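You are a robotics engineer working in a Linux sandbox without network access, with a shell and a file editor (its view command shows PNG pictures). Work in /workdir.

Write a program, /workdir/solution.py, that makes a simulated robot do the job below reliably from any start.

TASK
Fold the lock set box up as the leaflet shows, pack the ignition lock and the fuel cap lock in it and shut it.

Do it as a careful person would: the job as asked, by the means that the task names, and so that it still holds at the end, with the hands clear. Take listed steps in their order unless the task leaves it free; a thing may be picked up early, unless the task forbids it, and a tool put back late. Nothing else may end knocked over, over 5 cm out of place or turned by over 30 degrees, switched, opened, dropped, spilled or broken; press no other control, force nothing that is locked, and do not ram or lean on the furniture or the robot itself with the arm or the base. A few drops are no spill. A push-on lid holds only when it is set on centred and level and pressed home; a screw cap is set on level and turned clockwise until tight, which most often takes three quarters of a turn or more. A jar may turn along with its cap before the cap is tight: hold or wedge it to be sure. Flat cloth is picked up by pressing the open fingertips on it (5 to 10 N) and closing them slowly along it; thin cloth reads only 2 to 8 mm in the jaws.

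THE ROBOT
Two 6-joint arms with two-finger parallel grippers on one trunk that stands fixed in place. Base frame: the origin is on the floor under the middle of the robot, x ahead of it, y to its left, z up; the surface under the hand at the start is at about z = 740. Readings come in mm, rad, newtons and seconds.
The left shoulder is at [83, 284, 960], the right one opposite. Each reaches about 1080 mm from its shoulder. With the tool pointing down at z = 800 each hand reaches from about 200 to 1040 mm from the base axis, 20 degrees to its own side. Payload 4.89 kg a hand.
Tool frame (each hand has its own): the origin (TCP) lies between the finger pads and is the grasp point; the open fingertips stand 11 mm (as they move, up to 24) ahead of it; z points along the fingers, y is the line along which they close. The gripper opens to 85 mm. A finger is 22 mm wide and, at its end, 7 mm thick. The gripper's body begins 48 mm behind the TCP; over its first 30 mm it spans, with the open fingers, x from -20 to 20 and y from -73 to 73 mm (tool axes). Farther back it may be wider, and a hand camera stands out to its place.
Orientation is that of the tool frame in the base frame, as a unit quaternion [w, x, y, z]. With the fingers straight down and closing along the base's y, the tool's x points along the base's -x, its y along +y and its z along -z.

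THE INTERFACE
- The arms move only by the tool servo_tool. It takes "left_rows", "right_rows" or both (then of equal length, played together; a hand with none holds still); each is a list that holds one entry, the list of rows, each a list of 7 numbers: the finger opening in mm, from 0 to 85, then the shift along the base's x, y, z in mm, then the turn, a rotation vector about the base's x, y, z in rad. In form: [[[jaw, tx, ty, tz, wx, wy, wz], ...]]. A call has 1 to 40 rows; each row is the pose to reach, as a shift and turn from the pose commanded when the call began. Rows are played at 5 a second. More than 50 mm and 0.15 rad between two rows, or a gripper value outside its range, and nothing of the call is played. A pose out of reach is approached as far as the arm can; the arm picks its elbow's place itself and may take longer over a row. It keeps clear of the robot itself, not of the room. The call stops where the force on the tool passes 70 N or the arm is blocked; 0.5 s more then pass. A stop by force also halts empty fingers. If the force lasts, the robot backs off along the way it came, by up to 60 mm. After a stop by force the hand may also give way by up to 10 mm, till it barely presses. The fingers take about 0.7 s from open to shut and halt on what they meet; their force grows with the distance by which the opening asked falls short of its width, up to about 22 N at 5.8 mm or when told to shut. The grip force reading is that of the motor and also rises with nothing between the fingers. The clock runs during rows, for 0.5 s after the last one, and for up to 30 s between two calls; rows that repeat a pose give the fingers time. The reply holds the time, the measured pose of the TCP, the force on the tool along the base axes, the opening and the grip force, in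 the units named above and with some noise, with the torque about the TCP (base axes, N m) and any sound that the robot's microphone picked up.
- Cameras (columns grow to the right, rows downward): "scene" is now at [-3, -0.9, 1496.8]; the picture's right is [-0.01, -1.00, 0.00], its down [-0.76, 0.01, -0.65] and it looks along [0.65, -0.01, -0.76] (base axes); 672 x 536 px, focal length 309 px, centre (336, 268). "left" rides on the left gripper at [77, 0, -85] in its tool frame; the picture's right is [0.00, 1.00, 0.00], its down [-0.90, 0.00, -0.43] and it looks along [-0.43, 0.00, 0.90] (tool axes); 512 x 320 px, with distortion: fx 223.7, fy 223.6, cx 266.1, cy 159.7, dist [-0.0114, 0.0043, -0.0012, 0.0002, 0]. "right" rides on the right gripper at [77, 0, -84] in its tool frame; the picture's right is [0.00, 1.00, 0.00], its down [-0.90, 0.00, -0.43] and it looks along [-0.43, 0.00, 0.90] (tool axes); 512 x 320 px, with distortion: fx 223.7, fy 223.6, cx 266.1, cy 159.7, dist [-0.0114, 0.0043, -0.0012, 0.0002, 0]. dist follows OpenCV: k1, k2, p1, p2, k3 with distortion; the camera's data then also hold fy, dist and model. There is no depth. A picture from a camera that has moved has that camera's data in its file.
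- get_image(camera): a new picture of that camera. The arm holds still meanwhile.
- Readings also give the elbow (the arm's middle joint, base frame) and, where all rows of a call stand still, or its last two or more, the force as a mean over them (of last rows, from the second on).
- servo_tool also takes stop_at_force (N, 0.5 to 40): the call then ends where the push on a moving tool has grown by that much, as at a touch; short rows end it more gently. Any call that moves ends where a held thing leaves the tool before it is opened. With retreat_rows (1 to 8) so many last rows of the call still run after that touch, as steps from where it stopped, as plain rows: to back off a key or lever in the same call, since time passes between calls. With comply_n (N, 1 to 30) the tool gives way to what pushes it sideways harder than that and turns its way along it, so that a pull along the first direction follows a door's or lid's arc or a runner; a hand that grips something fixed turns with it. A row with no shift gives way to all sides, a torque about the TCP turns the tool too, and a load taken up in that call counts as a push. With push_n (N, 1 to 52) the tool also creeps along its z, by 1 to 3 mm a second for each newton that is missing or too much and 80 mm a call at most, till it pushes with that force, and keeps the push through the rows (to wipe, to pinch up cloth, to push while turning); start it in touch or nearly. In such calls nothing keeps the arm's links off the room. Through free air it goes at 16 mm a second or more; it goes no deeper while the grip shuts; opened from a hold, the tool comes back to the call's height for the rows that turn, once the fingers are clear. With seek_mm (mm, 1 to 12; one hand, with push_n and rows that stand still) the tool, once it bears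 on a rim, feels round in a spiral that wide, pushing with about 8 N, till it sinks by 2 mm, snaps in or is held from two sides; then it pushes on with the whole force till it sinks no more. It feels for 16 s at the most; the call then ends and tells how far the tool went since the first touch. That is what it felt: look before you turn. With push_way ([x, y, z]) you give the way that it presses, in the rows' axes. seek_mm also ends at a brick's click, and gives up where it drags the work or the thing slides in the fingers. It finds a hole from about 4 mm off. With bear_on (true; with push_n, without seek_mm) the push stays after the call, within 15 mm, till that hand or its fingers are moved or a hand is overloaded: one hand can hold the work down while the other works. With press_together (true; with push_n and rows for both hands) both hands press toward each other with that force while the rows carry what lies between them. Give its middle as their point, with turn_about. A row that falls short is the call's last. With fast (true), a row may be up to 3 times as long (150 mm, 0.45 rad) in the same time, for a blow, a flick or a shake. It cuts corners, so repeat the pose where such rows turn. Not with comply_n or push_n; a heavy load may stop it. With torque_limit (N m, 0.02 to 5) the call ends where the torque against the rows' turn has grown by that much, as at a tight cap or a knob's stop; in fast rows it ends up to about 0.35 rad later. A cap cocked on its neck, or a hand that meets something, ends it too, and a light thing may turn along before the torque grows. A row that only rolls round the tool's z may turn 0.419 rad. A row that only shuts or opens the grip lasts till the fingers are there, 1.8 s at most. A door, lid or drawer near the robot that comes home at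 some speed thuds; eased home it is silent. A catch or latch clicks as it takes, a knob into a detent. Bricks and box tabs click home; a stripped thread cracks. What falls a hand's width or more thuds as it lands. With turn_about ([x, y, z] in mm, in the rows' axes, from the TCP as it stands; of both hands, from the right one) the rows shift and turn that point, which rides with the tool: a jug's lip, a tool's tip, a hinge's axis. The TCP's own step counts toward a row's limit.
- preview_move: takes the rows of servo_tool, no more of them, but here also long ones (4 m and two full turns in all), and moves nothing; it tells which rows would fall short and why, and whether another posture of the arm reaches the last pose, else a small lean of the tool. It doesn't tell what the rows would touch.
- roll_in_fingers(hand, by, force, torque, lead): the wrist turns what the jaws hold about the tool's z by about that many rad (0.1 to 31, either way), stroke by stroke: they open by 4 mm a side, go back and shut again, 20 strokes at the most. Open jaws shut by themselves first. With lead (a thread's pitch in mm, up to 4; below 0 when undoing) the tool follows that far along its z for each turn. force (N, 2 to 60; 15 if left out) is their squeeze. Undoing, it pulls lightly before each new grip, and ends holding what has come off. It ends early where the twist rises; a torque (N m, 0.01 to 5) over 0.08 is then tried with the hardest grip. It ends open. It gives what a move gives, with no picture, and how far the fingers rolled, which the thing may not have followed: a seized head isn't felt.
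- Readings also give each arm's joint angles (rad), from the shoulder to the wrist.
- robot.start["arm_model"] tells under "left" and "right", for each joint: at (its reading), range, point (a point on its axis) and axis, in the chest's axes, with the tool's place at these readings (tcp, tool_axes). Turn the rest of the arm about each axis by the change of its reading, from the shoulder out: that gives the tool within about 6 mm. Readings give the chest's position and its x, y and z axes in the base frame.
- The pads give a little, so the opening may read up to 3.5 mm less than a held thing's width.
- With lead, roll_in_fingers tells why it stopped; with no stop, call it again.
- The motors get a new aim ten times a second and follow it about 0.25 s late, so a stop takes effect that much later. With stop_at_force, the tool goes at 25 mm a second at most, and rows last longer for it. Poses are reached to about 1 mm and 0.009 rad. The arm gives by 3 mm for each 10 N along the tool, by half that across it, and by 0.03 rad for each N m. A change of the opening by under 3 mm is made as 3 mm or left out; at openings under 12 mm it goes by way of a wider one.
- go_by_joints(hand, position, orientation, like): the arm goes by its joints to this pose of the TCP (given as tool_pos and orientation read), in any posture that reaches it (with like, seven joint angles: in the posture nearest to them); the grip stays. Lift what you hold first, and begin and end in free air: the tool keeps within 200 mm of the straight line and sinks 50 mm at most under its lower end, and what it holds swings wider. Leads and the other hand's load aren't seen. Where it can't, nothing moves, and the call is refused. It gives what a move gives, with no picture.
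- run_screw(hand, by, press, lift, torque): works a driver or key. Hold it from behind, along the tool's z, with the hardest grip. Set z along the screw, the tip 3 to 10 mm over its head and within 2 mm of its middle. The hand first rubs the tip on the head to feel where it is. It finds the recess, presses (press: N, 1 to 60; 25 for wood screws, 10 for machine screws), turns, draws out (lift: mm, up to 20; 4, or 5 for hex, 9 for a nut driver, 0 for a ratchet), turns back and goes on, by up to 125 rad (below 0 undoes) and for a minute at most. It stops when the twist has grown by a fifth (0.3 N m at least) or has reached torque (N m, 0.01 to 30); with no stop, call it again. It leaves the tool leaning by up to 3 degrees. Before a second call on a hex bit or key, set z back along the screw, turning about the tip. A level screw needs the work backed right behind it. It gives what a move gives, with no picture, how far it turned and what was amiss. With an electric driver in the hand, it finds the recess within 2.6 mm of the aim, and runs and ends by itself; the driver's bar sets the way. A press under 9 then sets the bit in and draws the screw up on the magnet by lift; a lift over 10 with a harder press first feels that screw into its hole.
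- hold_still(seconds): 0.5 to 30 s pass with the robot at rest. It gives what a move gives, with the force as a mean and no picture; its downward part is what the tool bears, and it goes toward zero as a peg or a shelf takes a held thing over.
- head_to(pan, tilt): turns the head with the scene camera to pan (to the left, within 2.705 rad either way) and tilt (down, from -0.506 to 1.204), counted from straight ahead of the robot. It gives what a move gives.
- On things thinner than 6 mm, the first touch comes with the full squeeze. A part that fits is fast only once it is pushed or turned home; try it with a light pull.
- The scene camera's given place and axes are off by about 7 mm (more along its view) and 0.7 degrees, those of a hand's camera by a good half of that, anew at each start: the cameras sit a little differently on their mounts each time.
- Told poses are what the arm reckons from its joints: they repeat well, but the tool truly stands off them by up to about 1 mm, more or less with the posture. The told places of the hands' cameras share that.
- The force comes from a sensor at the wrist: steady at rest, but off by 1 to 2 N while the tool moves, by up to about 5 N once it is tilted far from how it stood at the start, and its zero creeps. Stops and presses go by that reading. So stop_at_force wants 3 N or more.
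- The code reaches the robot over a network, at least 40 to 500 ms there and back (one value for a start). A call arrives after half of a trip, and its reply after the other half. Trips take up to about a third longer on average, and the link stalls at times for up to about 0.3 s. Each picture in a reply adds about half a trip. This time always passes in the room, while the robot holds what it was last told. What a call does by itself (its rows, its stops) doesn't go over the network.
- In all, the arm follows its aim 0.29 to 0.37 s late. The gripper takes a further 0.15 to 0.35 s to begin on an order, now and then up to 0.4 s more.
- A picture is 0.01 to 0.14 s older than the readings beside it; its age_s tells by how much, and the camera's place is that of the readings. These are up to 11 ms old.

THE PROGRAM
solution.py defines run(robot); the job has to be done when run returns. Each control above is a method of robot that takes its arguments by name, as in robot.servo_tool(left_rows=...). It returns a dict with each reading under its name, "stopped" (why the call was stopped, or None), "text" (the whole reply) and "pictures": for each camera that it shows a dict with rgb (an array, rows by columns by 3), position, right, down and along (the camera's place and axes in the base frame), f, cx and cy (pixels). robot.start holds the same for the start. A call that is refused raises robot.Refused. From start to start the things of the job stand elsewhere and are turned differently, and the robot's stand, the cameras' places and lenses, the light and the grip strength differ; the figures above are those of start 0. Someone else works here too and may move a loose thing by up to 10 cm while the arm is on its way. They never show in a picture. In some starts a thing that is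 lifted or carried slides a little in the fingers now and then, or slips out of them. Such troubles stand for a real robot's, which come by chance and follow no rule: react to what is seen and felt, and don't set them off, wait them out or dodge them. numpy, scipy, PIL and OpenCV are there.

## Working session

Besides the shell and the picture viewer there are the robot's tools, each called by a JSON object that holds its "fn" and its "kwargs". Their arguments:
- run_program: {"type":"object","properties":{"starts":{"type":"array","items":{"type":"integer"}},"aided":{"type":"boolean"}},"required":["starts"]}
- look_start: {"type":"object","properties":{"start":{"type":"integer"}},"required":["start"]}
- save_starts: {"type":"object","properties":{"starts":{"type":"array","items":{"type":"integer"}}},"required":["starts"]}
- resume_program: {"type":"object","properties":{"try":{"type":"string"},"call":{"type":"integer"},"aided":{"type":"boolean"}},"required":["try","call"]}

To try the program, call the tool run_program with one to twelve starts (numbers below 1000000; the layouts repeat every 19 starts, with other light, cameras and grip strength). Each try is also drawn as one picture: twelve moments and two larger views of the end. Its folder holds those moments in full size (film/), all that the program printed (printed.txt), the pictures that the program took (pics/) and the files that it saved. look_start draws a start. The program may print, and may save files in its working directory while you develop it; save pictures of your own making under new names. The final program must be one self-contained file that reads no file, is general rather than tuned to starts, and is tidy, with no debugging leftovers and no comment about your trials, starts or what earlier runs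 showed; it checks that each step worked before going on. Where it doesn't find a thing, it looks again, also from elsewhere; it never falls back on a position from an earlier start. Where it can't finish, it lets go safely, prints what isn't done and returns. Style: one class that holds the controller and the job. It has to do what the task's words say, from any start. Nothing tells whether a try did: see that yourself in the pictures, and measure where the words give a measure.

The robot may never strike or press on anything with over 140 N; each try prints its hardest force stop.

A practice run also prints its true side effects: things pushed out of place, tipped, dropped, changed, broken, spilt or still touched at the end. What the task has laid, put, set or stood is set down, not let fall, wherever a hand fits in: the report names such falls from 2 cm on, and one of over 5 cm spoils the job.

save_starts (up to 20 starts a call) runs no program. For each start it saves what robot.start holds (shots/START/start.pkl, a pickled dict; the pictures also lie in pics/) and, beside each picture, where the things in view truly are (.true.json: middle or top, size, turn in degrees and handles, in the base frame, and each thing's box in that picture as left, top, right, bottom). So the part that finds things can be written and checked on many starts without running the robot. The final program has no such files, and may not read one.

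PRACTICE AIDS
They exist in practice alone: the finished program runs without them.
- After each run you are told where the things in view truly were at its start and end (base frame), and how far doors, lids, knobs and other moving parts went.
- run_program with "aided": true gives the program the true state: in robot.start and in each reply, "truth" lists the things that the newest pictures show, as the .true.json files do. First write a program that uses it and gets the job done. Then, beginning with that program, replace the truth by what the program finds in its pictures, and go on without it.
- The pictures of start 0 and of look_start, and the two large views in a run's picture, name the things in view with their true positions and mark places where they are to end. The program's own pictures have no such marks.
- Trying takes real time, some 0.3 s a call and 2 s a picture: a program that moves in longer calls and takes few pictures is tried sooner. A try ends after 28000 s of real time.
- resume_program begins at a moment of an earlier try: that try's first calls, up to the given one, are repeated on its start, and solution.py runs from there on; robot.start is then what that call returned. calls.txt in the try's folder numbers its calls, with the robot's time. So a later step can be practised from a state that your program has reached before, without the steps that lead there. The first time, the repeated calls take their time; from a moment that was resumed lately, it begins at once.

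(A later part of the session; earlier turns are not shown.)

```bash
cd /workdir; cat src/3_model.py src/4_see.py
```

```text
    # ------------------------------------------------------------------ model of the box

    def build_model(self):
        """Sets up the panels, a map of which panel lies where, and points along the cut edges."""
        self.panels = {}
        for name, (parent, point, way, half) in MIDDLE_PANELS.items():
            self.panels[name] = (parent, point, way, half + [(-u, v) for u, v in half[::-1]])
        for name, (parent, point, way, outline) in PAIRED_PANELS.items():
            for s, tag in ((1, "+"), (-1, "-")):
                self.panels[name + tag] = (parent + tag * (parent in PAIRED_PANELS), (s * point[0], point[1]),
                                           (s * way[0], way[1]), [(s * u, v) for u, v in outline[::s]])
        self.panel_map = np.zeros((1200, 1200), np.uint8)
        for k, panel in enumerate(self.panels.values()):
            cv2.fillPoly(self.panel_map, [np.int32((np.array(panel[3]) + 300) * 32)], k + 1, shift=4)
        self.edges = {}
        for name, outline in [(name, panel[3]) for name, panel in self.panels.items()] + [("tray", TRAY_TOP)]:
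            corners = np.array([(*corner, 0)[:3] for corner in outline], float)
            points, outward = [], []
            for p, q in zip(corners, np.roll(corners, -1, 0)):
                length = np.linalg.norm(q - p)
                count = int(length / 4.5)
                points += [p + (q - p) * (i + 1) / (count + 1) for i in range(count)]
                outward += [np.cross(q - p, Z) / length] * count
            points, outward = np.array(points), np.array(outward)
            cut = outward[:, 1] < 0.5 if name == "tray" else self.panel_at(points + 1.2 * outward) == 0
            self.edges[name] = points[cut], outward[cut]

    def panel_at(self, points):
        cells = np.clip(np.nan_to_num((points[..., :2] + 300) * 2 + 0.5), 0, 1199).astype(int)
        return self.panel_map[cells[..., 1], cells[..., 0]]

    def box_axes(self, pose):
        return turn(Z, pose[2]) @ np.diag([self.mirror, 1.0, 1.0]), np.array([pose[0], pose[1], TABLE_Z])

    def panel_frames(self, pose, angles):
        """For each panel the map from the flat blank's middle plane to the base frame."""
        axes, origin = self.box_axes(pose)
        frames = {}
        for name, (parent, point, way, _) in self.panels.items():
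            matrix, shift = frames.get(parent, (axes, origin + Z * CARD / 2))
            if angles.get(name):
                bend, point = turn([way[1], -way[0], 0], angles[name]), np.array([*point, 0.0])
                matrix, shift = matrix @ bend, shift + matrix @ (point - bend @ point)
            frames[name] = matrix, shift
        return frames

    def cast(self, frames, eye, rays):
        """The number of the first panel on each ray (0 for none) and how far along the ray it lies."""
        first, nearest = np.zeros(rays.shape[:-1], int), np.full(rays.shape[:-1], np.inf)
        for k, (matrix, shift) in enumerate(frames.values()):
            start, ways = (eye - shift) @ matrix, rays @ matrix
            far = -start[2] / np.where(abs(ways[..., 2]) < 1e-9, 1e-9, ways[..., 2])
            hit = (self.panel_at(start + ways * far[..., None]) == k + 1) & (far > 0) & (far < nearest)
            first[hit], nearest[hit] = k + 1, far[hit]
        return first, nearest

    # ------------------------------------------------------------------ cameras

    def camera_frame(self, pic, mount=None):
        """The camera's axes and place, corrected for how it sits on its mount."""
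        mount = self.mounts[pic["name"]] if mount is None else mount
        axes = np.column_stack([pic["right"], pic["down"], pic["along"]])
        return axes @ turn(mount[3:], 1), pic["position"] + axes @ mount[:3]

    def project(self, pic, points, mount=None):
        axes, eye = self.camera_frame(pic, mount)
        seen = (points - eye) @ axes
        depth = np.maximum(seen[..., 2], 1.0)
        x, y = np.clip(seen[..., 0] / depth, -2, 2), np.clip(seen[..., 1] / depth, -2, 2)
        k1, k2, p1, p2, k3 = pic.get("dist", np.zeros(5))
        r2 = x * x + y * y
        k = 1 + r2 * (k1 + r2 * (k2 + r2 * k3))
        x, y = x * k + 2 * p1 * x * y + p2 * (r2 + 2 * x * x), y * k + p1 * (r2 + 2 * y * y) + 2 * p2 * x * y
        return np.stack([pic["cx"] + pic["f"] * x, pic["cy"] + pic.get("fy", pic["f"]) * y], -1)

    def rays(self, pic, pixels):
        lens = np.array([[pic["f"], 0, pic["cx"]], [0, pic.get("fy", pic["f"]), pic["cy"]], [0, 0, 1]])
        flat = cv2.undistortPoints(np.float64(pixels).reshape(-1, 1, 2), lens, np.float64(pic.get("dist", np.zeros(5))))
        return np.pad(flat[:, 0], ((0, 0), (0, 1)), constant_values=1) @ self.camera_frame(pic)[0].T

    @staticmethod
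    def sample(pic, pixels):
        """The colours at these pixels; black outside the picture."""
        pixels = np.float32(pixels)
        return cv2.remap(np.float32(pic["rgb"]), pixels[..., 0], pixels[..., 1], cv2.INTER_LINEAR)

    @staticmethod
    def is_card(rgb):
        r, g, b = np.moveaxis(rgb, -1, 0)
        return (r - b > 0.12 * r + 5) & (r > 0.96 * g)

    # ------------------------------------------------------------------ finding the box

    def edge_points(self, frames, eye, names):
        """Points on the cut edges as they show from this eye, and the edges' directions."""
        points, along = [], []
        for name in names:
            (matrix, shift), (flat, outward) = frames.get(name, frames["floor"]), self.edges[name]
            to_eye = (eye - shift) @ matrix - flat
            face = np.sign(to_eye[:, 2]) * (np.sum(to_eye * outward, 1) < 0)
            points.append((flat + np.outer(face, Z) * CARD / 2) @ matrix.T + shift)
            along.append(np.cross(Z, outward) @ matrix.T)
        return np.vstack(points), np.vstack(along)

    def match_outline(self, pic, frames, names, window):
        """Finds the box's outline in a picture within `window` mm of where it is expected.

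        Gives which edge points were found, their pixels, their normals in the picture and how
        many should have been in view."""
        eye = self.camera_frame(pic)[1]
        points, along = self.edge_points(frames, eye, names)
        pixels = self.project(pic, points)
        normal = (self.project(pic, points + along) - pixels)[:, ::-1] * [1, -1]
        normal /= np.linalg.norm(normal, axis=1, keepdims=True) + 1e-9
        scale = pic["f"] / np.median(np.linalg.norm(points - eye, axis=1))
        gap = 1.5 + 2.5 * scale
        behind, ahead = (self.cast(frames, eye, self.rays(pic, pixels + s * gap * normal))[0] > 0 for s in (-1, 1))
        normal[ahead] *= -1
        reach = int(np.ceil(2 + window * scale))
        steps = np.arange(-reach - 3, reach + 3.1, 0.5)
        colours = self.sample(pic, pixels[:, None] + steps[:, None] * normal[:, None])
        brightness = colours.max(-1)
        shown = (behind != ahead) & (brightness[:, len(steps) // 2 - 4:len(steps) // 2 + 5].max(1) > 45)
        slope = -ndimage.gaussian_filter1d(colours @ [2.0, -1.0, -1.0], 1.6, axis=1, order=1)
        card = self.is_card(colours)
        allowed = card[:, :-12] & (brightness[:, 12:] > 35) & (brightness.min(1, keepdims=True) > 0)
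        best = 6 + np.argmax(slope[:, 6:-6] * allowed, 1)
        rows = np.arange(len(best))
        before, peak, after = (slope[rows, best + k] for k in (-1, 0, 1))
        found = shown & allowed[rows, best - 6] & (peak > 4) & (peak >= before) & (peak >= after)
        offset = steps[best] + 0.25 * (before - after) / np.minimum(before - 2 * peak + after, -1e-6)
        return found, (pixels + offset[:, None] * normal)[found], normal[found], int(shown.sum())

    def fit_box(self, pics, pose, names, calibrate=False, still=False, windows=(14, 7, 3, 2)):
        """Fits the box's place (x, y, turn) to the outlines of these panels in the pictures.

        With `calibrate` the cameras' mounts are fitted too, with `still` only they. Gives the place
        and the share of the outline that agrees with it."""
        cameras = sorted({pic["name"] for pic in pics}) if calibrate else []
        spread = np.concatenate([[1e-3 if still else 1e3] * 3] + [MOUNT_SPREAD[name] for name in cameras])
        expected = np.concatenate([pose, np.zeros(6 * len(cameras))])
        x = np.concatenate([pose] + [self.mounts[name] for name in cameras])
        for window in windows:
            frames = self.panel_frames(x[:3], self.angles)
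            matches = [self.match_outline(pic, frames, names, window) for pic in pics]
            if sum(len(match[1]) for match in matches) < 15:
                return np.array(pose, float), 0.0
            axes, origin = self.box_axes(x[:3])
            local = [(self.edge_points(frames, self.camera_frame(pic)[1], names)[0][match[0]] - origin) @ axes
                     for pic, match in zip(pics, matches)]

            def errors(x):
                axes, origin = self.box_axes(x[:3])
                mounts = dict(zip(cameras, x[3:].reshape(-1, 6)))
                return np.concatenate([
                    np.sum((self.project(pic, points @ axes.T + origin, mounts.get(pic["name"])) - pixels) * normal, 1)
                    for pic, points, (_, pixels, normal, _) in zip(pics, local, matches)])

            for _ in range(3):
                weight = 1 / np.sqrt(1 + (errors(x) / (0.25 * window)) ** 2)
                x = least_squares(lambda x: np.r_[errors(x) * weight, (x - expected) / spread], x, method="lm").x
            self.mounts.update(zip(cameras, x[3:].reshape(-1, 6)))
        return x[:3], np.sum(abs(errors(x)) < 1.5) / max(sum(match[3] for match in matches), 30)

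    def flat_panels(self):
        """The panels that still lie flat on the table, and the tray's walls once they are locked."""
        flat = set()
        for name, panel in self.panels.items():
            if not self.angles.get(name) and (panel[0] is None or panel[0] in flat):
                flat.add(name)
        return sorted(flat - {"floor"}) + ["tray"] * (self.angles.get("inner") == 90)

    def top_view(self, pic, grid, height=0):
        """What a picture shows on a level grid, which of it is the box, and the pixels behind it."""
        points = np.dstack([grid, np.full(grid.shape[:2], TABLE_Z + height)])
        eye, pixels = self.camera_frame(pic)[1], self.project(pic, points)
        box = self.cast(self.panel_frames(self.box, self.angles), eye, points - eye)[0] > 0
        return self.sample(pic, pixels), box, pixels

    def search_box(self, pic):
        """Looks for the box's shape all over the head camera's picture and takes its place if it fits."""
        grid, eye = MAP[::2, ::2], self.camera_frame(pic)[1]
        warmth = np.float32(self.top_view(pic, grid)[0] @ [2.0, -1.0, -1.0])
        patch = np.stack(np.meshgrid(*[np.arange(-55, 56) * 2 * MAP_CELL] * 2, [TABLE_Z], indexing="ij"), -1)[:, :, 0]
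        rays = patch + [*self.box[:2], 0] - eye
        found = []
        for yaw in self.box[2] + np.arange(-180, 180, 4):
            shape = self.cast(self.panel_frames([*self.box[:2], yaw], self.angles), eye, rays)[0] > 0
            ring = ndimage.binary_dilation(shape, iterations=4) & ~shape
            score = cv2.filter2D(warmth, -1, np.float32(shape / shape.sum() - ring / ring.sum()))
            found.append((score.max(), *grid.reshape(-1, 2)[score.argmax()], wrap(yaw)))
        pose, agreement = self.fit_box([pic], max(found)[1:], list(self.panels))
        if agreement > 0.4:
            self.box = pose
        return agreement > 0.4

    def foreign(self, top, box):
        """Where a top view shows neither the green table nor the box's brown card."""
        top = cv2.GaussianBlur(top, (0, 0), 1.2)
        green, warm = (top @ weights / (top.sum(-1) + 1) for weights in ([-1.0, 2.0, -1.0], [1.0, 0.0, -1.0]))
        table = green > np.median(np.append(green[green > 0.05], 0.1)) - 0.04
        card = warm > np.median(np.append(warm[box & (warm > 0.08)], 0.165)) - 0.085
        return ~table & ~(ndimage.binary_dilation(box, iterations=3) & card)

    @staticmethod
    def blobs(mask, grid, area):
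        """The patches of a mask that have at least this area, with their middles, headings and sizes."""
        cell = abs(grid[1, 0, 0] - grid[0, 0, 0])
        labels, count = ndimage.label(ndimage.binary_opening(mask))
        found = []
        for k in range(1, count + 1):
            points = grid[labels == k]
            if len(points) * cell ** 2 > area:
                axes = np.linalg.svd(points - points.mean(0), full_matrices=False)[2]
                low, high = np.percentile(points @ axes.T, [0.5, 99.5], axis=0)
                found.append({"middle": (low + high) / 2 @ axes, "points": points, "length": high[0] - low[0],
                              "breadth": high[1] - low[1], "heading": np.degrees(np.arctan2(axes[0, 1], axes[0, 0]))})
        return found

    def map_table(self, pic):
        """Finds the table's edges, the room that the furniture leaves and the loose things."""
        top, box, _ = self.top_view(pic, MAP)
        other = self.foreign(top, box)
        x, y = MAP[:, 0, 0], MAP[0, :, 1]
        across = np.nanmedian(np.where(box, np.nan, top[..., 1])[:, abs(y) < 450], axis=1)
        self.table_edge = x[np.argmax(ndimage.gaussian_filter1d(across, 1, order=1) * (x > 330) * (x < 720))]
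        along = np.median((top[..., 1] * ~other)[abs(x - self.table_edge - 170) < 130], axis=0)
        along = ndimage.gaussian_filter1d(along, 1, order=1) * (abs(y) > 400)
        other &= ~(self.is_card(top) & (x < self.table_edge + 40)[:, None])
        other |= (y <= y[np.argmax(along * (y < 0))]) | (y >= y[np.argmin(along * (y > 0))])
        other &= (x > self.table_edge + 10)[:, None]
        large = cv2.morphologyEx(np.uint8(other), cv2.MORPH_OPEN, np.ones((29, 29), np.uint8))
        fixed = other & ndimage.binary_dilation(large, iterations=8)
        self.clearance = ndimage.distance_transform_edt(~fixed) * MAP_CELL
        self.floor_room = np.minimum(self.clearance, ndimage.distance_transform_edt(~box) * MAP_CELL)
        eye = self.camera_frame(pic)[1]
        self.loose = []
        for blob in self.blobs(other & ~fixed, MAP, 700):
            blob["middle"] += (eye[:2] - blob["middle"]) * 17 / (eye[2] - TABLE_Z)
            if 35 < blob["length"] < 170 and self.stretch(blob["middle"]) < 1050:
                self.loose.append(blob)

    def stretch(self, point):
        """How far the nearer arm has to reach for a point."""
        return min(np.linalg.norm(point[:2] - shoulder) for shoulder in self.shoulders.values())

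    @staticmethod
    def on_map(values, points):
        cells = np.clip(np.round((np.asarray(points)[..., :2] - MAP[0, 0]) / MAP_CELL), 0, np.array(MAP.shape[:2]) - 1)
        return values[cells[..., 0].astype(int), cells[..., 1].astype(int)]

    def look_round(self, pan, tilt):
        """A picture from the head, with the hands out of the way."""
        self.stand_aside()
        self.call("head_to", pan=pan, tilt=tilt)
        return self.picture("scene")

    def look_at_box(self):
        """A picture from each hand, one over either half of the box."""
        axes, origin = self.box_axes(self.box)
        middle = origin + axes[:, 1] * 65
        return self.look_from({hand: self.view_pose(hand, middle + Y * np.sign(self.shoulders[hand][1]) * 135, 310)
                               for hand in HANDS})

    def locate_box(self):
        """Finds the box afresh with all three cameras, and what else is on the table."""
        for head in HEAD_POSES:
            scene = self.look_round(*head)
            if not self.search_box(scene):
                continue
            pics = self.look_at_box()
            pose = self.fit_box(pics, self.box, self.flat_panels(), windows=(40, 20, 10))[0]
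            mounts = dict(self.mounts)
            pose, agreement = self.fit_box(pics, pose, self.flat_panels(), not self.calibrated, windows=(8, 4, 2))
            if agreement > 0.45:
                self.box = pose
                if not self.angles:
                    self.fit_box([scene], pose, list(self.panels), calibrate=True, still=True, windows=(40, 20, 10, 5))
                self.map_table(scene)
                return pics
            self.mounts = mounts
        raise RuntimeError("the box is nowhere to be seen")

    def calibrate(self):
        """Looks at the flat blank from three sides with each hand, which shows how the cameras sit."""
        axes, origin = self.box_axes(self.box)
        pics = []
        for hand in HANDS:
            self.stand_aside()
            for camera, aim in ((95, 45), (180, 25), (265, 45)):
                point = origin + axes[:, 1] * 55 + aim * np.array([cos(camera), sin(camera), 0])
                if camera == 95:
                    self.go(hand, self.view_pose(hand, point, 280))
                pics += self.look_from({hand: self.view_pose(hand, point, 280, camera, 8)})
        self.stand_aside()
        mounts = dict(self.mounts)
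        pose, agreement = self.fit_box(pics, self.box, list(self.panels), calibrate=True)
        self.calibrated = agreement > 0.7
        self.box, self.mounts = (pose, self.mounts) if self.calibrated else (self.box, mounts)
        return self.calibrated

    def inspect(self):
        """Looks at the box from above and follows it if it has moved. Gives the pictures."""
        pics = self.look_at_box()
        pose, agreement = self.fit_box(pics, self.box, self.flat_panels(), windows=(10, 5, 3, 2))
        if agreement < 0.5:
            return self.locate_box()
        self.box = pose
        return pics

    def fluted_edge(self, name, angle):
        """Points along a panel's fluted edge when it stands at this angle, and their b in the flat blank."""
        a, low, high = FLUTED_EDGES[name[:-1]]
        b = np.arange(low, high, 0.7)
        matrix, shift = self.panel_frames(self.box, {**self.angles, name: angle})[name]
        return np.column_stack([np.full(len(b), a * signs([name])[0]), b, 0 * b]) @ matrix.T + shift, b

    def flute_angle(self, pics, name):
        """The angle at which the flutes in a panel's upturned edge show best, and how well they show."""
        angles = np.arange(50, 126)
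        lines, (b, *_) = zip(*[self.fluted_edge(name, angle) for angle in angles])
        score = 0
        for pic in pics:
            grey = self.sample(pic, self.project(pic, np.array(lines))).mean(-1)
            ripple = (grey / (ndimage.gaussian_filter1d(grey, 8) + 10) - 0.9) * (grey.min(1, keepdims=True) > 0)
            score += abs(ripple @ (np.exp(2j * np.pi * b / FLUTE_PITCH) * np.hanning(len(b)))) * 2 / len(b)
        return int(angles[np.argmax(ndimage.gaussian_filter1d(score, 1.5))]), score.max()

    def agreement(self, pics, names, angles):
        """How many points of these panels' outline the pictures show where these angles would put them."""
        frames, count = self.panel_frames(self.box, {**self.angles, **angles}), 0
        for pic in pics:
            found, pixels, normal, _ = self.match_outline(pic, frames, names, 1)
            expected = self.project(pic, self.edge_points(frames, self.camera_frame(pic)[1], names)[0][found])
            count += np.exp(-np.sum((pixels - expected) * normal, 1) ** 2 / 4).sum()
        return count

    def measure_angle(self, pics, name):
        """How far a panel is folded, by its outline or its flutes. Looks more closely where these are faint."""
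        if name[:-1] not in FLUTED_EDGES:
            return max(range(0, 100, 3), key=lambda angle: self.agreement(pics, [name], {name: angle}))
        angle, score = self.flute_angle(pics, name)
        if score < 0.12:
            point = self.fluted_edge(name, 85)[0].mean(0)[:2]
            hand = self.hand_for(point)
            angle, score = self.flute_angle([self.look_down(hand, point, 190)], name)
        return angle if score > 0.05 else 0
```

```bash
cd /workdir; cat src/5_place.py src/6_fold.py
```

```text
    # ------------------------------------------------------------------ laying the blank out for folding

    def feel_table(self):
        """Touches a free spot of the table with each hand, which tells at what height it reads there."""
        room = np.minimum(self.floor_room, MAP[..., 0] - self.table_edge)
        for blob in self.loose:
            room = np.minimum(room, np.linalg.norm(MAP - blob["middle"], axis=-1) - 55)
        for hand in HANDS:
            wanted = [self.table_edge + 120, np.sign(self.shoulders[hand][1]) * 250]
            spot = MAP.reshape(-1, 2)[np.argmax(np.minimum(room, 70) * 10 - np.linalg.norm(MAP - wanted, axis=-1))]

            def over(height):
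                return np.array([*spot, TABLE_Z + height + finger_length(0)]), FINGERS_DOWN, 0

            self.go(hand, over(130), over(50), over(50))
            if not self.go(hand, over(-12), step=3, stop_at_force=5) and abs(self.tip(hand)[2]) < 10:
                self.rise[hand] += self.tip(hand)[2]
                self.aim[hand] = self.measured(hand)[:2] + (0,)
            self.go(hand, over(50))
            self.stand_aside(hand)

    def choose_way_round(self):
        self.mirror = 1 if abs(wrap(self.box[2])) <= 90 else -1
        self.lid_hand, self.front_hand = HANDS[::self.mirror]

    def laid_out(self):
        """Whether the box lies where both hands reach all of it and the table bears it."""
        x, y, yaw = self.box
        return (abs(x - self.table_edge - 171) < 9 and -135 < y * self.mirror < 5
                and abs(wrap(yaw - 90 * (1 - self.mirror))) < 4)

    def in_base(self, points, box):
        axes, origin = self.box_axes(box)
        return np.asarray(points, float)[..., :2] @ axes[:2, :2].T + origin[:2]

    def slide_path(self, goal, bulge):
        """Places of the blank on its way to the goal, swerving toward the robot by `bulge`."""
        swing = wrap(goal[2] - self.box[2])
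        start, end = self.in_base((0, 55), self.box), self.in_base((0, 55), goal)
        path = []
        for t in np.linspace(0, 1, 8 + int((np.linalg.norm(end - start) + 4 * abs(swing) + 2 * bulge) / 12)):
            yaw = self.box[2] + swing * t
            middle = start + (end - start) * t - [bulge * sin(180 * t), 0]
            path.append(np.array([*(middle - self.in_base((0, 55), (0, 0, yaw))), yaw]))
        return path

    def room_beside(self, path, fingers=()):
        """For each cell of the map, how far it is from the blank's way and from the work area at its end."""
        taken = np.zeros(MAP.shape[:2], np.uint8)
        outline = np.vstack([panel[3] for panel in self.panels.values()]
                            + [np.add(finger, corner) for finger in fingers for corner in ((12, 12), (-12, -12))])
        for shape in [self.in_base(outline, box) for box in path] + [self.in_base(WORK_AREA, path[-1])]:
            cv2.fillConvexPoly(taken, cv2.convexHull(np.int32((shape - MAP[0, 0])[:, ::-1] / MAP_CELL + 0.5)), 1)
        return cv2.distanceTransform(1 - taken, cv2.DIST_L2, 5) * MAP_CELL

    def plan_slide(self):
        """Chooses the goal, the path and the grip, and lists the loose things that are in the way."""
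        outline = np.vstack([self.edges[name][0] for name in self.panels])
        plans = []
        for side, bulge, grip in itertools.product((-65, -45, -85, -25, -105), (0, 30, 70), BLANK_GRIPS):
            goal = np.array([self.table_edge + 171, side * self.mirror, 90 * (1 - self.mirror)])
            path = self.slide_path(goal, bulge)
            fingers = [np.add(point, np.multiply(normal, 16)) for point, normal in grip]
            tracks = np.array([self.in_base(fingers, box) for box in path])
            hands = HANDS if np.mean(tracks[:, 0, 1] - tracks[:, 1, 1]) > 0 else HANDS[::-1]
            gaps = np.array([self.on_map(self.clearance, self.in_base(outline, box)).min() for box in path])
            reach = max(np.linalg.norm(tracks[:, k] - self.shoulders[hand], axis=1).max() for k, hand in enumerate(hands))
            work = max(np.linalg.norm(self.in_base(point, goal) - self.shoulders[hand])
                       for hand, point in ((self.front_hand, (159, -25)), (self.lid_hand, (135, 90))))
            room = self.room_beside(path, fingers)
            blocking = [blob for blob in self.loose if self.on_map(room, blob["middle"]) < blob["length"] / 2 + 20]
            cost = (20 * max(min(gaps[0], 20) - gaps.min(), 0) + 20 * max(35 - self.on_map(self.clearance, tracks).min(), 0)
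                    + 20 * max(self.table_edge + 15 - tracks[..., 0].min(), 0) + max(reach - UPRIGHT_REACH, 0)
                    + 10 * max(work - UPRIGHT_REACH, 0) + 30 * len(blocking) + 0.3 * abs(side + 65) + 0.2 * bulge
                    + 10 * BLANK_GRIPS.index(grip))
            plans.append((cost, path, dict(zip(hands, grip)), blocking, room))
        return min(plans, key=lambda plan: plan[0])[1:]

    def slide_blank(self, path, grip):
        """Pinches the flat blank between the sides of both hands' fingertips and slides it along the path."""
        axes = self.box_axes(path[len(path) // 2])[0]

        def poses(box, gap, height):
            for hand, (point, normal) in grip.items():
                way = 1 if (axes @ [*normal, 0])[0] < 0 else -1
                matrix = tool(np.degrees(np.arctan2(way * normal[1], way * normal[0])))
                place = (*np.add(point, np.multiply(normal, gap)), height)
                own = self.box_axes(box)[0]
                lean = own.T @ self.reach_lean(hand, self.at(place, matrix, box=box)[0] + 11 * own @ [*normal, 0]) @ own
                yield self.at(place, lean @ matrix, edge=(-11 * way, 0, 0), box=box)

        def both(stations, **options):
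            self.move(dict(zip(grip, zip(*[poses(*station) for station in stations]))), **options)

        both([(path[0], 10, 140), (path[0], 10, 60), (path[0], 10, 60)])
        pose, agreement = self.fit_box([self.picture(hand) for hand in grip], self.box, self.flat_panels())
        if agreement > 0.3 and np.linalg.norm((pose - self.box) * [1, 1, 4]) < 9:
            both([(path[0], 10, 12)])
            both([(path[0], 10, -0.7), (path[0], -1.5, -0.7)], step=4)
            if max(self.tip(hand)[2] for hand in grip) < 1.5:
                both([(box, -1.5, -0.7) for box in path])
                self.box = path[-1]
            both([(self.box, 8, -0.7), (self.box, 8, 10)], step=4)
        both([(self.box, 10, 140)])

    def lay_out_blank(self):
        """Slides the blank to the middle of the table, square to the robot, and clears the room round it."""
        self.locate_box()
        self.feel_table()
        for _ in range(12):
            self.choose_way_round()
            if self.laid_out():
                path, grip, room = None, None, self.room_beside([self.box])
                blocking = [blob for blob in self.loose if self.on_map(room, blob["middle"]) < blob["length"] / 2 + 12]
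            else:
                path, grip, blocking, room = self.plan_slide()
            if blocking:
                self.park(blocking[0], room)
            elif path:
                self.slide_blank(path, grip)
            elif self.calibrated or (self.calibrate() and self.laid_out()):
                return
            self.locate_box()
        raise RuntimeError("the blank could not be laid out for folding")

    # ------------------------------------------------------------------ folding

    def hold_down(self, hand, point, matrix, force):
        """Pins the card to the table with the shut fingertips."""
        self.go(hand, self.at((*point, 90), matrix), self.at((*point, 14), matrix))
        before = self.force(hand)
        self.go(hand, self.at((*point, CARD - force / 2.2), matrix), step=4)
        change = self.force(hand) - before
        if change[2] < 0.4 * force:
            raise RuntimeError("the holding finger does not bear on the card")
        self.shift(hand, (0.35 * change[0], 0.35 * change[1], 0))

    def crease_pose(self, crease, way, matrix, out, up):
        """The pose with the finger's inner face `out` from a crease, in the panel's way, and `up` over it."""
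        way = np.array([*way, 0.0])
        return self.at(np.array([*crease, CARD / 2]) + way * out + Z * up, matrix, edge=-11 * way @ matrix)

    def pry(self, hand, crease, way, width, matrix, angle=60, grip=16):
        """Raises a flat panel by its cut edge, pressing toward the crease. Gives the crease's place as felt."""
        def pose(out, up):
            return self.crease_pose(crease, way, matrix, out, up)

        def arc(angle, radius):
            return pose(radius * cos(angle), radius * sin(angle) - 1.5 * cos(angle))

        self.go(hand, pose(width + 8, 90), pose(width + 8, 8))
        before, radius = self.force(hand), width - 4
        self.go(hand, pose(width + 7, -2), pose(width + 3, -2), pose(radius, -2), step=3)
        for _ in range(4):
            missing = grip - (self.force(hand) - before)[:2] @ way
            if missing < 2:
                break
            radius -= min(missing / 2.4, 4)
            self.go(hand, pose(radius, -2), step=2)
        error = (self.tip(hand, -11 * np.array([*way, 0]) @ matrix)[:2] - crease) @ way - width + 0.7
        if abs(error) < 6:
            crease, radius = np.add(crease, np.multiply(way, error)), radius - error
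        self.go(hand, *[arc(a, radius) for a in range(5, angle + 1, 5)])
        self.go(hand, arc(angle - 5, width + 6), arc(45, width + 14), arc(10, width + 14), step=8)
        return crease

    def overbend(self, hand, crease, way, width, matrix, angle, dwell):
        """Pushes a raised panel over to `angle` and keeps it there, so that it springs back to upright."""
        def pose(a):
            if a <= 90:
                return self.crease_pose(crease, way, matrix, width * cos(a) + 1.5 * sin(a), width * sin(a) - 12)
            radius = width - 12
            return self.crease_pose(crease, way, matrix, radius * cos(a) + 1.5 * sin(a), radius * sin(a) - 1.5 * cos(a))

        self.go(hand, *[pose(a) for a in [*np.arange(30, angle, 8), angle]])
        if dwell:
            self.wait(dwell)
        self.go(hand, *[pose(a) for a in np.arange(angle - 10, 60, -10)],
                self.crease_pose(crease, way, matrix, width / 2 + 8, 90))

    def fold_up(self, hand, crease, way, width, matrix, angle, dwell, grip=16):
        crease = self.pry(hand, crease, way, width, matrix, grip=grip)
        self.overbend(hand, crease, way, width, matrix, angle, dwell)

    def fold_until_done(self, fold, least):
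        """Has `fold` bend the panels named in `least` until each is seen to stand at its least angle."""
        left = list(least)
        for attempt in range(4):
            fold(left, attempt)
            self.angles.update({name: least[name] for name in left})
            pics = self.inspect()
            self.angles.update({name: self.measure_angle(pics, name) for name in left})
            left = [name for name in left if self.angles[name] < least[name]]
            if not left:
                return
        raise RuntimeError("these panels do not stay up: " + ", ".join(left))

    def bend_sides(self, names, attempt):
        self.go(self.front_hand, self.at((0, -200, 140), tool()))
        self.hold_down(self.lid_hand, (0, 25), tool(180, 35, 90), 26)
        for s in signs(names):
            self.fold_up(self.front_hand, (s * 91.5, -25), (s, 0), 48.5, tool(), 149 + 3 * attempt, 10)
        self.go(self.front_hand, self.at((0, -160, 120), tool()))
        self.let_go(self.lid_hand, 55)

    def fold_sides(self):
        self.inspect()
        self.fold_until_done(self.bend_sides, {"side-": 76, "side+": 76})

    def let_go(self, hand, back):
        """Lifts a holding finger off the card and draws it back along b."""
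        point, (_, matrix, _) = self.tip(hand), self.aim[hand]
        matrix = self.box_axes(self.box)[0].T @ matrix @ np.diag([1, self.mirror, 1])
        self.go(hand, self.at((*point[:2], 14), matrix), self.at((point[0], point[1] + back, 110), matrix))

    def swing_ear(self, hand, side, end, angle, dwell):
        """Swings an ear of a standing side into the tray."""
        def pose(a, gap=0, height=14):
            along, out = np.array([-side * sin(a), end * cos(a)]), np.array([side * cos(a), end * sin(a)])
            point = np.array([side * 94, end * 65.5]) + 42 * along + out * (1.5 + gap + abs(out) @ [11, 14])
            return self.at((*point, height), tool())

        self.go(hand, pose(0, 18, 74), pose(0, 18))
        self.go(hand, *[pose(a) for a in np.linspace(0, angle, 19)])
        self.wait(dwell)
        self.go(hand, *[pose(a) for a in np.linspace(angle, 60, 8)], pose(60, 5, 74))

    def bend_ears(self, names, attempt):
        end = 1 if names[0].startswith("back") else -1
        hand, holder = (self.lid_hand, self.front_hand)[::end]
        self.go(hand, self.at((0, end * 160, 120), tool()))
        self.hold_down(holder, (0, -end * 25), tool(180, 35, -end * 90), 14)
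        for side in signs(names):
            self.swing_ear(hand, side, end, 150, 4 + 4 * attempt)
        self.go(hand, self.at((0, end * 160, 120), tool()))
        self.let_go(holder, -end * 45)

    def fold_ears(self):
        self.fold_until_done(self.bend_ears, {"front ear+": 68, "front ear-": 68})
        self.fold_until_done(self.bend_ears, {"back ear+": 68, "back ear-": 68})

    def fold_front(self):
        """Raises the front wall, rolls its inner half over the ears and presses the tabs into their slots."""
        hand, holder, holding = self.front_hand, self.lid_hand, tool(180, 38, 90)
        self.go(hand, self.at((0, -200, 120), tool(-90)))
        self.hold_down(holder, (0, -92), holding, 36)
        # A firm push along the inner wall keeps the narrow rim flat, so that the wall bends at its own crease.
        crease = self.pry(hand, (0, -120.5), (0, -1), 49.5, tool(-90), 65, 21)
        self.box[:2] = self.in_base((0, crease[1] + 120.5), self.box)
        self.go(hand, self.at((0, -210, 14), tool(180, 20, -90)))
        self.let_go(holder, 42)
        self.hold_down(holder, (0, 45), holding, 18)

        raising = tool(-90, 20, -90)
        self.go(hand, self.at((0, -200, 14), raising))
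        self.go(hand, *[self.at((0, -69 - 88 * cos(a), 8 + 72 * sin(a)), raising) for a in range(0, 91, 10)], step=10)
        self.go(hand, self.at((0, -58, 80), raising), self.at((0, -48, 74), raising))
        self.go(hand, self.at((0, -90, 84), raising), self.at((0, -150, 84), raising), step=15)

        def jaws(b, z, opening, lean=20):
            return self.at((40, b, z), tool(180, lean, -90), opening, edge=(0, opening / 2, 0))

        roll = [jaws(-65 + 36 * sin(a) - 1.5 * cos(a), 53 + 36 * cos(a) + 1.5 * sin(a), opening, lean)
                for a, opening, lean in ((60, 56, 20), (75, 53, 20), (90, 47, 20), (105, 43, 15), (120, 39, 10),
                                         (135, 33, 5), (150, 25, 0), (165, 17, 0))]
        self.go(hand, jaws(-150, 80, 56))
        self.go(hand, jaws(-100, 78, 56), jaws(-50, 78, 56), step=10)
        self.go(hand, *roll, step=2)
        self.let_go(holder, 15)
        self.pinch_wall(18)
        locked = False
        for attempt in range(4):
            if attempt or self.opening(hand) > 14:
                self.free_tabs()
            locked = self.opening(hand) <= 14 and self.press_tabs_home()
            if locked:
                break
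        self.release(hand, 20)
        if not locked:
            raise RuntimeError("the inner wall's tabs did not click into their slots")
        self.angles.update({name: 90 for name in ("front", "rim", "inner", "side+", "side-", "front ear+", "front ear-")})
        self.inspect()

    def pinch_wall(self, height, jaw=7):
        self.go(self.front_hand, self.at((40, -65.5, height), tool(), jaw), step=4)
        self.wait(1)

    def free_tabs(self):
        """Draws the pinched inner wall up a little, so that its tabs stop dragging on the floor."""
        self.hold_down(self.lid_hand, (0, 45), tool(180, 38, 90), 18)
        self.shift(self.front_hand, jaw=24)
        self.settle_aim(self.front_hand)
        for height, jaw in ((16, 24), (16, 7), (28, 7), (19, 7)):
            self.pinch_wall(height, jaw)
        self.let_go(self.lid_hand, 15)

    def press_tabs_home(self):
        """Presses on the rim of the wall that the other hand pinches. True if the tabs were heard to click."""
        hand, leaning = self.lid_hand, tool(180, 35, 180)

        def press(z):
            return self.at((-55, -64.5, z), leaning, edge=(11, 0, 0))

        self.sounds = ""
        self.go(hand, self.at((-55, 60, 100), leaning), press(75))
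        before = self.force(hand)
        self.go(hand, press(56))
        for z in range(46, 12, -3):
            self.go(hand, press(z), step=2)
            if (self.force(hand) - before)[2] > (41 if "click" in self.sounds else 54):
                break
        self.wait(3)
        self.go(hand, press(75), step=10)
        self.go(hand, self.at((-55, 100, 100), leaning))
        return "click" in self.sounds

    def bend_lid_flaps(self, names, attempt):
        hand, holder, holding = self.lid_hand, self.front_hand, tool(180, 35, -90)
        self.move({holder: [self.at((0, -20, 140), holding)], hand: [self.at((0, 260, 140), tool())]})
        if signs(names):
            self.hold_down(holder, (0, 157), holding, 22)
            for s in signs(names):
                self.fold_up(hand, (s * 87, 205), (s, 0), 40, tool(), 164, 10 + 8 * attempt, grip=14)
            self.let_go(holder, 0)
        if "flap" in names:
            self.go(hand, self.at((60, 300, 120), tool()), self.at((0, 300, 120), tool(90)))
            self.hold_down(holder, (0, 178), holding, 24)
            self.fold_up(hand, (0, 245), (0, 1), 39, tool(90), 110, 0, grip=18)
            self.let_go(holder, -20)
        self.go(holder, self.at((0, -65, 140), tool()))

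    def fold_lid_flaps(self):
        self.fold_until_done(self.bend_lid_flaps, {"wing-": 90, "wing+": 90, "flap": 39})
```

```bash
cd /workdir; cat src/7_locks.py; cat dev/devlog.py dev/res.py; cat lg; cat sl; ls runs | tail -30
```

```text
    # ------------------------------------------------------------------ handling the locks

    def see_locks(self, pic, near):
        """The locks round a point that lie wholly in a hand's picture, clear of its open fingers, by name."""
        grid = np.stack(np.meshgrid(*[np.arange(-190, 190, 1.25)] * 2, indexing="ij"), -1) + near
        top, box, pixels = self.top_view(pic, grid, 17)
        last_row = np.where(abs(pixels[..., 0] - pic["cx"]) < 58, 275, 182)
        clear = (top.max(-1) > 0) & (pixels[..., 1] < last_row) & (grid[..., 0] > self.table_edge + 5)
        mask = self.foreign(top, box) | ~clear
        # A ring round the cap's blue keyhole parts it from whatever it touches.
        for keyhole in self.blobs(clear & (top @ [-1.0, 0.0, 1.0] > 0.12 * top.sum(-1) + 15), grid, 70):
            mask &= abs(np.linalg.norm(grid - keyhole["middle"], axis=-1) - 35) > 1.5
        labels = ndimage.label(ndimage.binary_opening(mask, iterations=2) | ~clear)[0]
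        blobs = self.blobs((labels > 0) & ~np.isin(labels, labels[~clear]), grid, 1000)
        found = {}
        for blob in sorted(blobs, key=lambda blob: -np.linalg.norm(blob["middle"] - near)):
            if 45 < blob["length"] < 130:
                name = "ignition lock" if blob["length"] > 74 else "fuel cap lock"
                found[name] = dict(blob, name=name)
        return found

    def examine(self, near, names):
        """Looks down on a point with the nearer hand. Gives the nearest of these locks that it sees there."""
        hand = self.hand_for(near)
        for _ in range(3):
            seen = self.see_locks(self.look_down(hand, near, 270), near)
            lock = min((seen[name] for name in names if name in seen), default=None,
                       key=lambda lock: np.linalg.norm(lock["middle"] - near))
            if lock is None or np.linalg.norm(lock["middle"] - near) < 30:
                break
            near = lock["middle"]
        return lock and dict(lock, hand=hand)

    def find_lock(self, name, hints):
        """Looks for a lock at the hinted places, where the head sees loose things, and all round the box."""
        for head in HEAD_POSES:
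            self.map_table(self.look_round(*head))
            loose = sorted(self.loose, key=lambda blob: abs(blob["length"] - 2 * LOCKS[name]["radius"]))
            places = hints + [blob["middle"] for blob in loose]
            if head == HEAD_POSES[-1]:
                places += list(self.in_base([(a, b) for a in (-70, 150) for b in (-330, -130, 60, 250, 440)], self.box))
            for place in places:
                lock = self.examine(place, [name])
                if lock:
                    return lock
        raise RuntimeError(f"the {name} is nowhere to be seen")

    def room_at(self, points, lock):
        """How far points are from the box, the furniture and all loose things but this lock."""
        room = self.on_map(self.floor_room, points)
        for blob in self.loose:
            if np.linalg.norm(blob["middle"] - lock["middle"]) > 35:
                room = np.minimum(room, np.linalg.norm(points - blob["middle"], axis=-1) - blob["length"] / 2)
        return room

    def carrying_pose(self, lock, point, height, spin=0, jaw=0):
        """The pose with the fingertips, were they shut on the lock, `height` over a point of the table."""
        matrix = turn(Z, spin) @ lock["axes"]
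        tip = np.array([*point, TABLE_Z + height])
        return tip - matrix[:, 2] * finger_length(LOCKS[lock["name"]]["width"]), matrix, jaw

    def holds(self, hand):
        return self.aim[hand][2] == 0 and self.opening(hand) > 18

    def grasp(self, lock):
        """Takes hold of a lock that still lies where it was seen. True if it is then in the hand."""
        hand, middle, width = lock["hand"], lock["middle"], LOCKS[lock["name"]]["width"]
        if lock["name"] == "ignition lock" or lock["breadth"] < 46:
            lock["azimuth"] = 180 + wrap(lock["heading"], 180)
        else:
            lock["azimuth"] = max((180, 150, 210, 120, 240, 90, 270), key=lambda a: min(25, self.room_at(
                middle + np.outer([-1, 1], [-sin(a), cos(a)]) * (width / 2 + 18), lock).min()))
        lock["axes"] = self.reach_lean(hand, middle) @ tool(lock["azimuth"])

        def over(height, jaw):
            return self.carrying_pose(lock, middle, height, jaw=jaw)

        self.go(hand, over(115, 85), over(62, 85), over(62, 85), over(62, 85))
        again = self.see_locks(self.picture(hand), middle).get(lock["name"])
        jaw = width + (14 if self.in_tray(lock) else 24)
        if again and np.linalg.norm(again["middle"] - middle) < 10:
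            self.go(hand, over(62, jaw))
            if self.go(hand, over(8, jaw), step=5, stop_at_force=6):
                self.go(hand, over(8, 0))
                self.wait(0.5)
                if self.holds(hand):
                    return True
            self.shift(hand, jaw=jaw)
        self.go(hand, over(115, jaw))
        return False

    def carry(self, lock, goal, spin):
        """Carries a lock to over the goal, turning it by `spin`, no higher than what is in the way asks for."""
        start = np.array(self.in_base(self.tip(lock["hand"]), self.box))
        share = np.linspace(0, 1, int(max(np.linalg.norm(goal - start) / 25, abs(spin) / 7)) + 3)
        points = start + np.outer(share, goal - start)
        high = ndimage.binary_dilation(self.room_at(points, lock) < LOCKS[lock["name"]]["radius"] + 15)
        heights = np.where(high, 74 if self.angles else 56, 24)
        poses = [self.carrying_pose(lock, point, height, spin * t) for point, height, t in zip(points, heights, share)]
        return self.go(lock["hand"], *poses, step=28, holding=True) and self.holds(lock["hand"])

    def lower(self, hand):
        """Lowers what the hand holds until it bears on something. Gives the height of the fingertips then."""
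        for _ in range(3):
            height = self.tip(hand)[2]
            self.shift(hand, (0, 0, 3 - height), step=4, stop_at_force=4.5, holding=True)
            if not self.holds(hand) or self.tip(hand)[2] < 16 or self.tip(hand)[2] > height - 2:
                break
        return self.tip(hand)[2]

    def transfer(self, lock, goal, spin=0):
        """Takes a grasped lock to the goal and sets it down. False if it left the fingers or the place was taken."""
        hand = lock["hand"]
        arrived = self.carry(lock, goal, spin)
        if arrived and self.lower(hand) > 34 and self.holds(hand):
            arrived, lock["axes"] = False, self.aim[hand][1]
            if self.carry(lock, lock["middle"], -spin):
                self.lower(hand)
        elif not arrived and self.holds(hand):
            self.lower(hand)
        arrived = arrived and self.holds(hand)
        if self.holds(hand):
            self.release(hand)
        self.go(hand, self.lifted(hand, 110))
        return arrived

    def park(self, blob, room):
        """Moves a lock to the nearest free spot that is out of the blank's way."""
        lock = self.examine(blob["middle"], LOCKS)
        if lock is None or np.linalg.norm(lock["middle"] - blob["middle"]) > 40:
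            return
        shoulder = self.shoulders[lock["hand"]]
        spare = np.min([room - 45, self.room_at(MAP, lock) - 50, MAP[..., 0] - self.table_edge - 40,
                        860 - np.linalg.norm(MAP - shoulder, axis=-1), MAP[..., 1] * np.sign(shoulder[1])], axis=0)
        spare = np.minimum(spare - LOCKS[lock["name"]]["radius"], 0)
        spot = MAP.reshape(-1, 2)[np.argmax(20 * spare - np.linalg.norm(MAP - lock["middle"], axis=-1))]
        if self.grasp(lock):
            self.transfer(lock, spot)

    def in_tray(self, lock):
        axes, origin = self.box_axes(self.box)
        a, b = ((lock["points"] - origin[:2]) @ axes[:2, :2]).T
        return abs(a).max() < 97 and -68 < b.min() and b.max() < 72

    def place_in_tray(self, name, others):
        """The first of a lock's places in the tray that the other lock leaves free."""
        places = self.in_base(LOCKS[name]["places"], self.box)
        room = [min([np.linalg.norm(other["points"] - place, axis=1).min() for other in others] + [33])
                for place in places]
        return places[np.argmax(room)]

    def pack_locks(self):
        """Goes on until both locks are seen in the tray. One that has slipped into it is set down properly if the
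        fingers get round it."""
        settled = set()
        for _ in range(14):
            seen = {}
            for pic in sorted(self.inspect(), key=lambda pic: pic["name"] == self.front_hand):
                seen.update(self.see_locks(pic, self.in_base((0, 50), self.box)))
            inside = {name: lock for name, lock in seen.items() if self.in_tray(lock)}
            settled &= set(inside)
            name = next((name for name in LOCKS if name not in settled), None)
            if name is None:
                return
            lock = self.find_lock(name, [seen[name]["middle"]] if name in seen else [])
            goal = self.place_in_tray(name, [inside[other] for other in inside if other != name])
            if self.grasp(lock):
                azimuth = 180 + self.mirror * wrap(LOCKS[name]["azimuth"] - 180) + wrap(self.box[2], 180)
                if self.transfer(lock, goal, azimuth - lock["azimuth"]):
                    settled.add(name)
            elif name in inside:
                settled.add(name)
        raise RuntimeError(f"the {name} could not be put in the tray")


# ---- development only
import json, sys, traceback
np.set_printoptions(precision=1,suppress=True,linewidth=200)
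LOG=open('log.txt','w')
def log(*a): print(*a,file=LOG); LOG.flush()
SHORT={'left side':'Ls','right side':'Rs','left front ear':'Lf','right front ear':'Rf','left back ear':'Lb','right back ear':'Rb','front wall':'F','wall top':'T','inner wall':'I','back wall':'B','lid':'Lid','left lid wing':'Lw','right lid wing':'Rw','lid flap':'Fl'}
REF={'left side':(-91.5,0),'right side':(91.5,0),'front wall':(0,-69.1),'back wall':(0,69.1),'lid':(0,117),'lid flap':(0,245.2),'left lid wing':(-86.9,181.3),'right lid wing':(86.9,181.3),'wall top':(0,-117)}
class Dev(LockSetPacker):
    n=0; truth={}; shots=[]
    def true_box(s):
        t=s.truth; b=t.get('lock set box')
        if not b: return None
        now=lambda k: abs(t.get('lock set box '+k,{}).get('now',9))<1
        A=[(0,0)];Q=[b['centre'][:2]]
        for k,v in REF.items():
            if 'lock set box '+k not in t or (k=='wall top' and not now('front wall')) or ('lid' in k and not now('back wall')) or ('lid ' in k and not now('lid')): continue
            A.append(v);Q.append(t['lock set box '+k]['pivot'][:2])
        A=np.array(A,float)@[1,1j];Q=np.array(Q)@[1,1j]
        a=np.angle(np.sum((Q-Q.mean())*np.conj(A-A.mean()))) if len(A)>2 else np.radians(b['yaw'])
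        c=Q.mean()-A.mean()*np.exp(1j*a); return np.array([c.real,c.imag,np.degrees(a)])
    def call(s,name,**kw):
        r=LockSetPacker.call(s,name,**kw); s.n+=1
        if r.get('truth'): s.truth={t['name']:t for t in r['truth']}
        f=sys._getframe(1); st=[]
        while f:
            if f.f_code.co_name not in('call','go','move','shift','<listcomp>','<lambda>','run','wait','both','wrapped','picture') and f.f_globals is globals(): st.append(f'{f.f_code.co_name}:{f.f_lineno}' if not st else f.f_code.co_name)
            f=f.f_back
        o=f"{s.n} {'<'.join(st[:2])}"
        tb=s.true_box(); ang={SHORT[k[13:]]:v['now'] for k,v in s.truth.items() if 'now' in v}
        if name=='get_image':
            o+=' PIC '+kw['camera']
            s.shots.append(dict(n=s.n,cam=kw['camera'],where=st,box=list(s.box),true=None if tb is None else list(tb),ang=ang,angles=dict(s.angles),mirror=s.mirror,mount=list(s.mounts[kw['camera']]),rise=s.rise.get(kw['camera'],0),edge=s.table_edge,locks={k:v for k,v in s.truth.items() if k in LOCKS},tool=None if kw['camera']=='scene' else [np.array(x).tolist() for x in s.measured(kw['camera'])]))
            json.dump(s.shots,open('shots.json','w'))
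        elif name!='head_to':
            for h,l in((s.lid_hand,'L'),(s.front_hand,'F')):
                if s.tip(h)[2]<125: o+=f" {l}{s.tip(h).round(1)}f{s.force(h).round(0).astype(int)}w{s.opening(h):.0f}"
        if tb is not None:
            d=(tb-s.box)[:2]@s.box_axes(s.box)[0][:2,:2]; o+=f" box({d[0]:.1f},{d[1]:.1f},{wrap(tb[2]-s.box[2]):.1f})"+(f"t{s.truth['lock set box']['tilt']}" if s.truth['lock set box']['tilt'] else '')
        o+=' '+' '.join(f"{k}={v:.0f}" for k,v in sorted(ang.items()) if abs(v)>.7)
        for h in HANDS:
            if name=='get_image' and np.linalg.norm(s.measured(h)[0]-s.aim[h][0])>3: o+=f' DRIFT {h} {s.measured(h)[0]-s.aim[h][0]}'
        if name=='get_image' or 'transfer' in st or 'grasp' in ''.join(st): o+=''.join(f" {k[:3]}{np.round(v['centre']).astype(int)}" for k,v in s.truth.items() if k in LOCKS)
        if r.get('stopped'): o+=' STOP '+r['stopped'][:110]
        for l in r['text'].split('\n'):
            if any(w in l for w in('heard','short')): o+=' | '+l[:150]
        log(re.sub(r'\[ +','[',re.sub(r' +',' ',o))); return r
def _wrap(name):
    fn=getattr(LockSetPacker,name)
    def wrapped(s,*a,**k):
        r=fn(s,*a,**k)
        def short(x):
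            if isinstance(x,dict): return {k[:3]:short(v) for k,v in x.items() if k not in('points','name')} if 'rgb' not in x else 'pic'
            if isinstance(x,(list,tuple)): return [short(v) for v in (x if len(x)<8 else x[-1:])]
            if isinstance(x,np.ndarray): return x.round(1).tolist() if x.size<7 else '.'
            return round(float(x),2) if isinstance(x,(float,np.floating)) else x
        log('   #',name,short(r), a[1] if name in('measure_angle','flute_angle') else s.dbg if name=='lid_is_down' else short(s.loose) if name=='map_table' else short(s.rise) if name=='feel_table' else short(s.mounts) if name=='calibrate' else '',s.table_edge if name=='map_table' else ''); return r
    setattr(Dev,name,wrapped)
for _n in ('fit_box','plan_slide','see_locks','lid_is_down','map_table','feel_table','calibrate','pry','measure_angle','flute_angle','in_hand','lid_state','locks_inside'):
    if hasattr(LockSetPacker,_n): _wrap(_n)
def run(robot):
    d=Dev(robot)
    try: d.run()
    except Exception: log(traceback.format_exc()); print(traceback.format_exc()[-600:])
    log('time',d.reply['time'])
    if robot.start.get('truth'): d.picture('scene')


def resumed(robot,angles=None):
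    s=Dev(robot); s.rise=STATE['rise']; s.aim={h:s.measured(h) for h in HANDS}
    s.mounts={k:np.array(v) for k,v in STATE['mounts'].items()}; s.box=np.array(STATE['box']); s.angles={**STATE['angles'],**(angles or {})}; s.table_edge=STATE['edge']
    for h in HANDS:
        if s.aim[h][2]<4: s.aim[h]=s.aim[h][:2]+(0,)
    s.picture('scene'); s.choose_way_round(); s.calibrated=True
    return s
#!/bin/bash
# lg [pattern-to-drop] : newest run's log
d=$(ls -d /workdir/runs/* | tail -1); echo $d; sed -E "s/ (${1:-XX})=-?[0-9]+//g" $d/log.txt | cut -c1-200
#!/bin/bash
# sl run from-pattern count [drop]
grep -A${3:-30} -m1 -E "$2" /workdir/runs/$1/log.txt | sed -E "s/ (${4:-Lf|Rf|Lb|Rb|Ls|Rs})=-?[0-9]+//g; s/press_tabs_home/pth/; s/<fold_[a-z_]*//" | cut -c1-190
032_start4
032_start9
033_start0
033_start1
033_start2
033_start3
033_start4
033_start5
034_start3
035_start3
035_start5
035_start6
035_start7
035_start8
035_start9
036_start10
036_start11
036_start12
036_start13
036_start14
036_start15
036_start16
036_start17
036_start18
037_start13
038_start13
039_start13
040_start13
041_start5
042_start5
```

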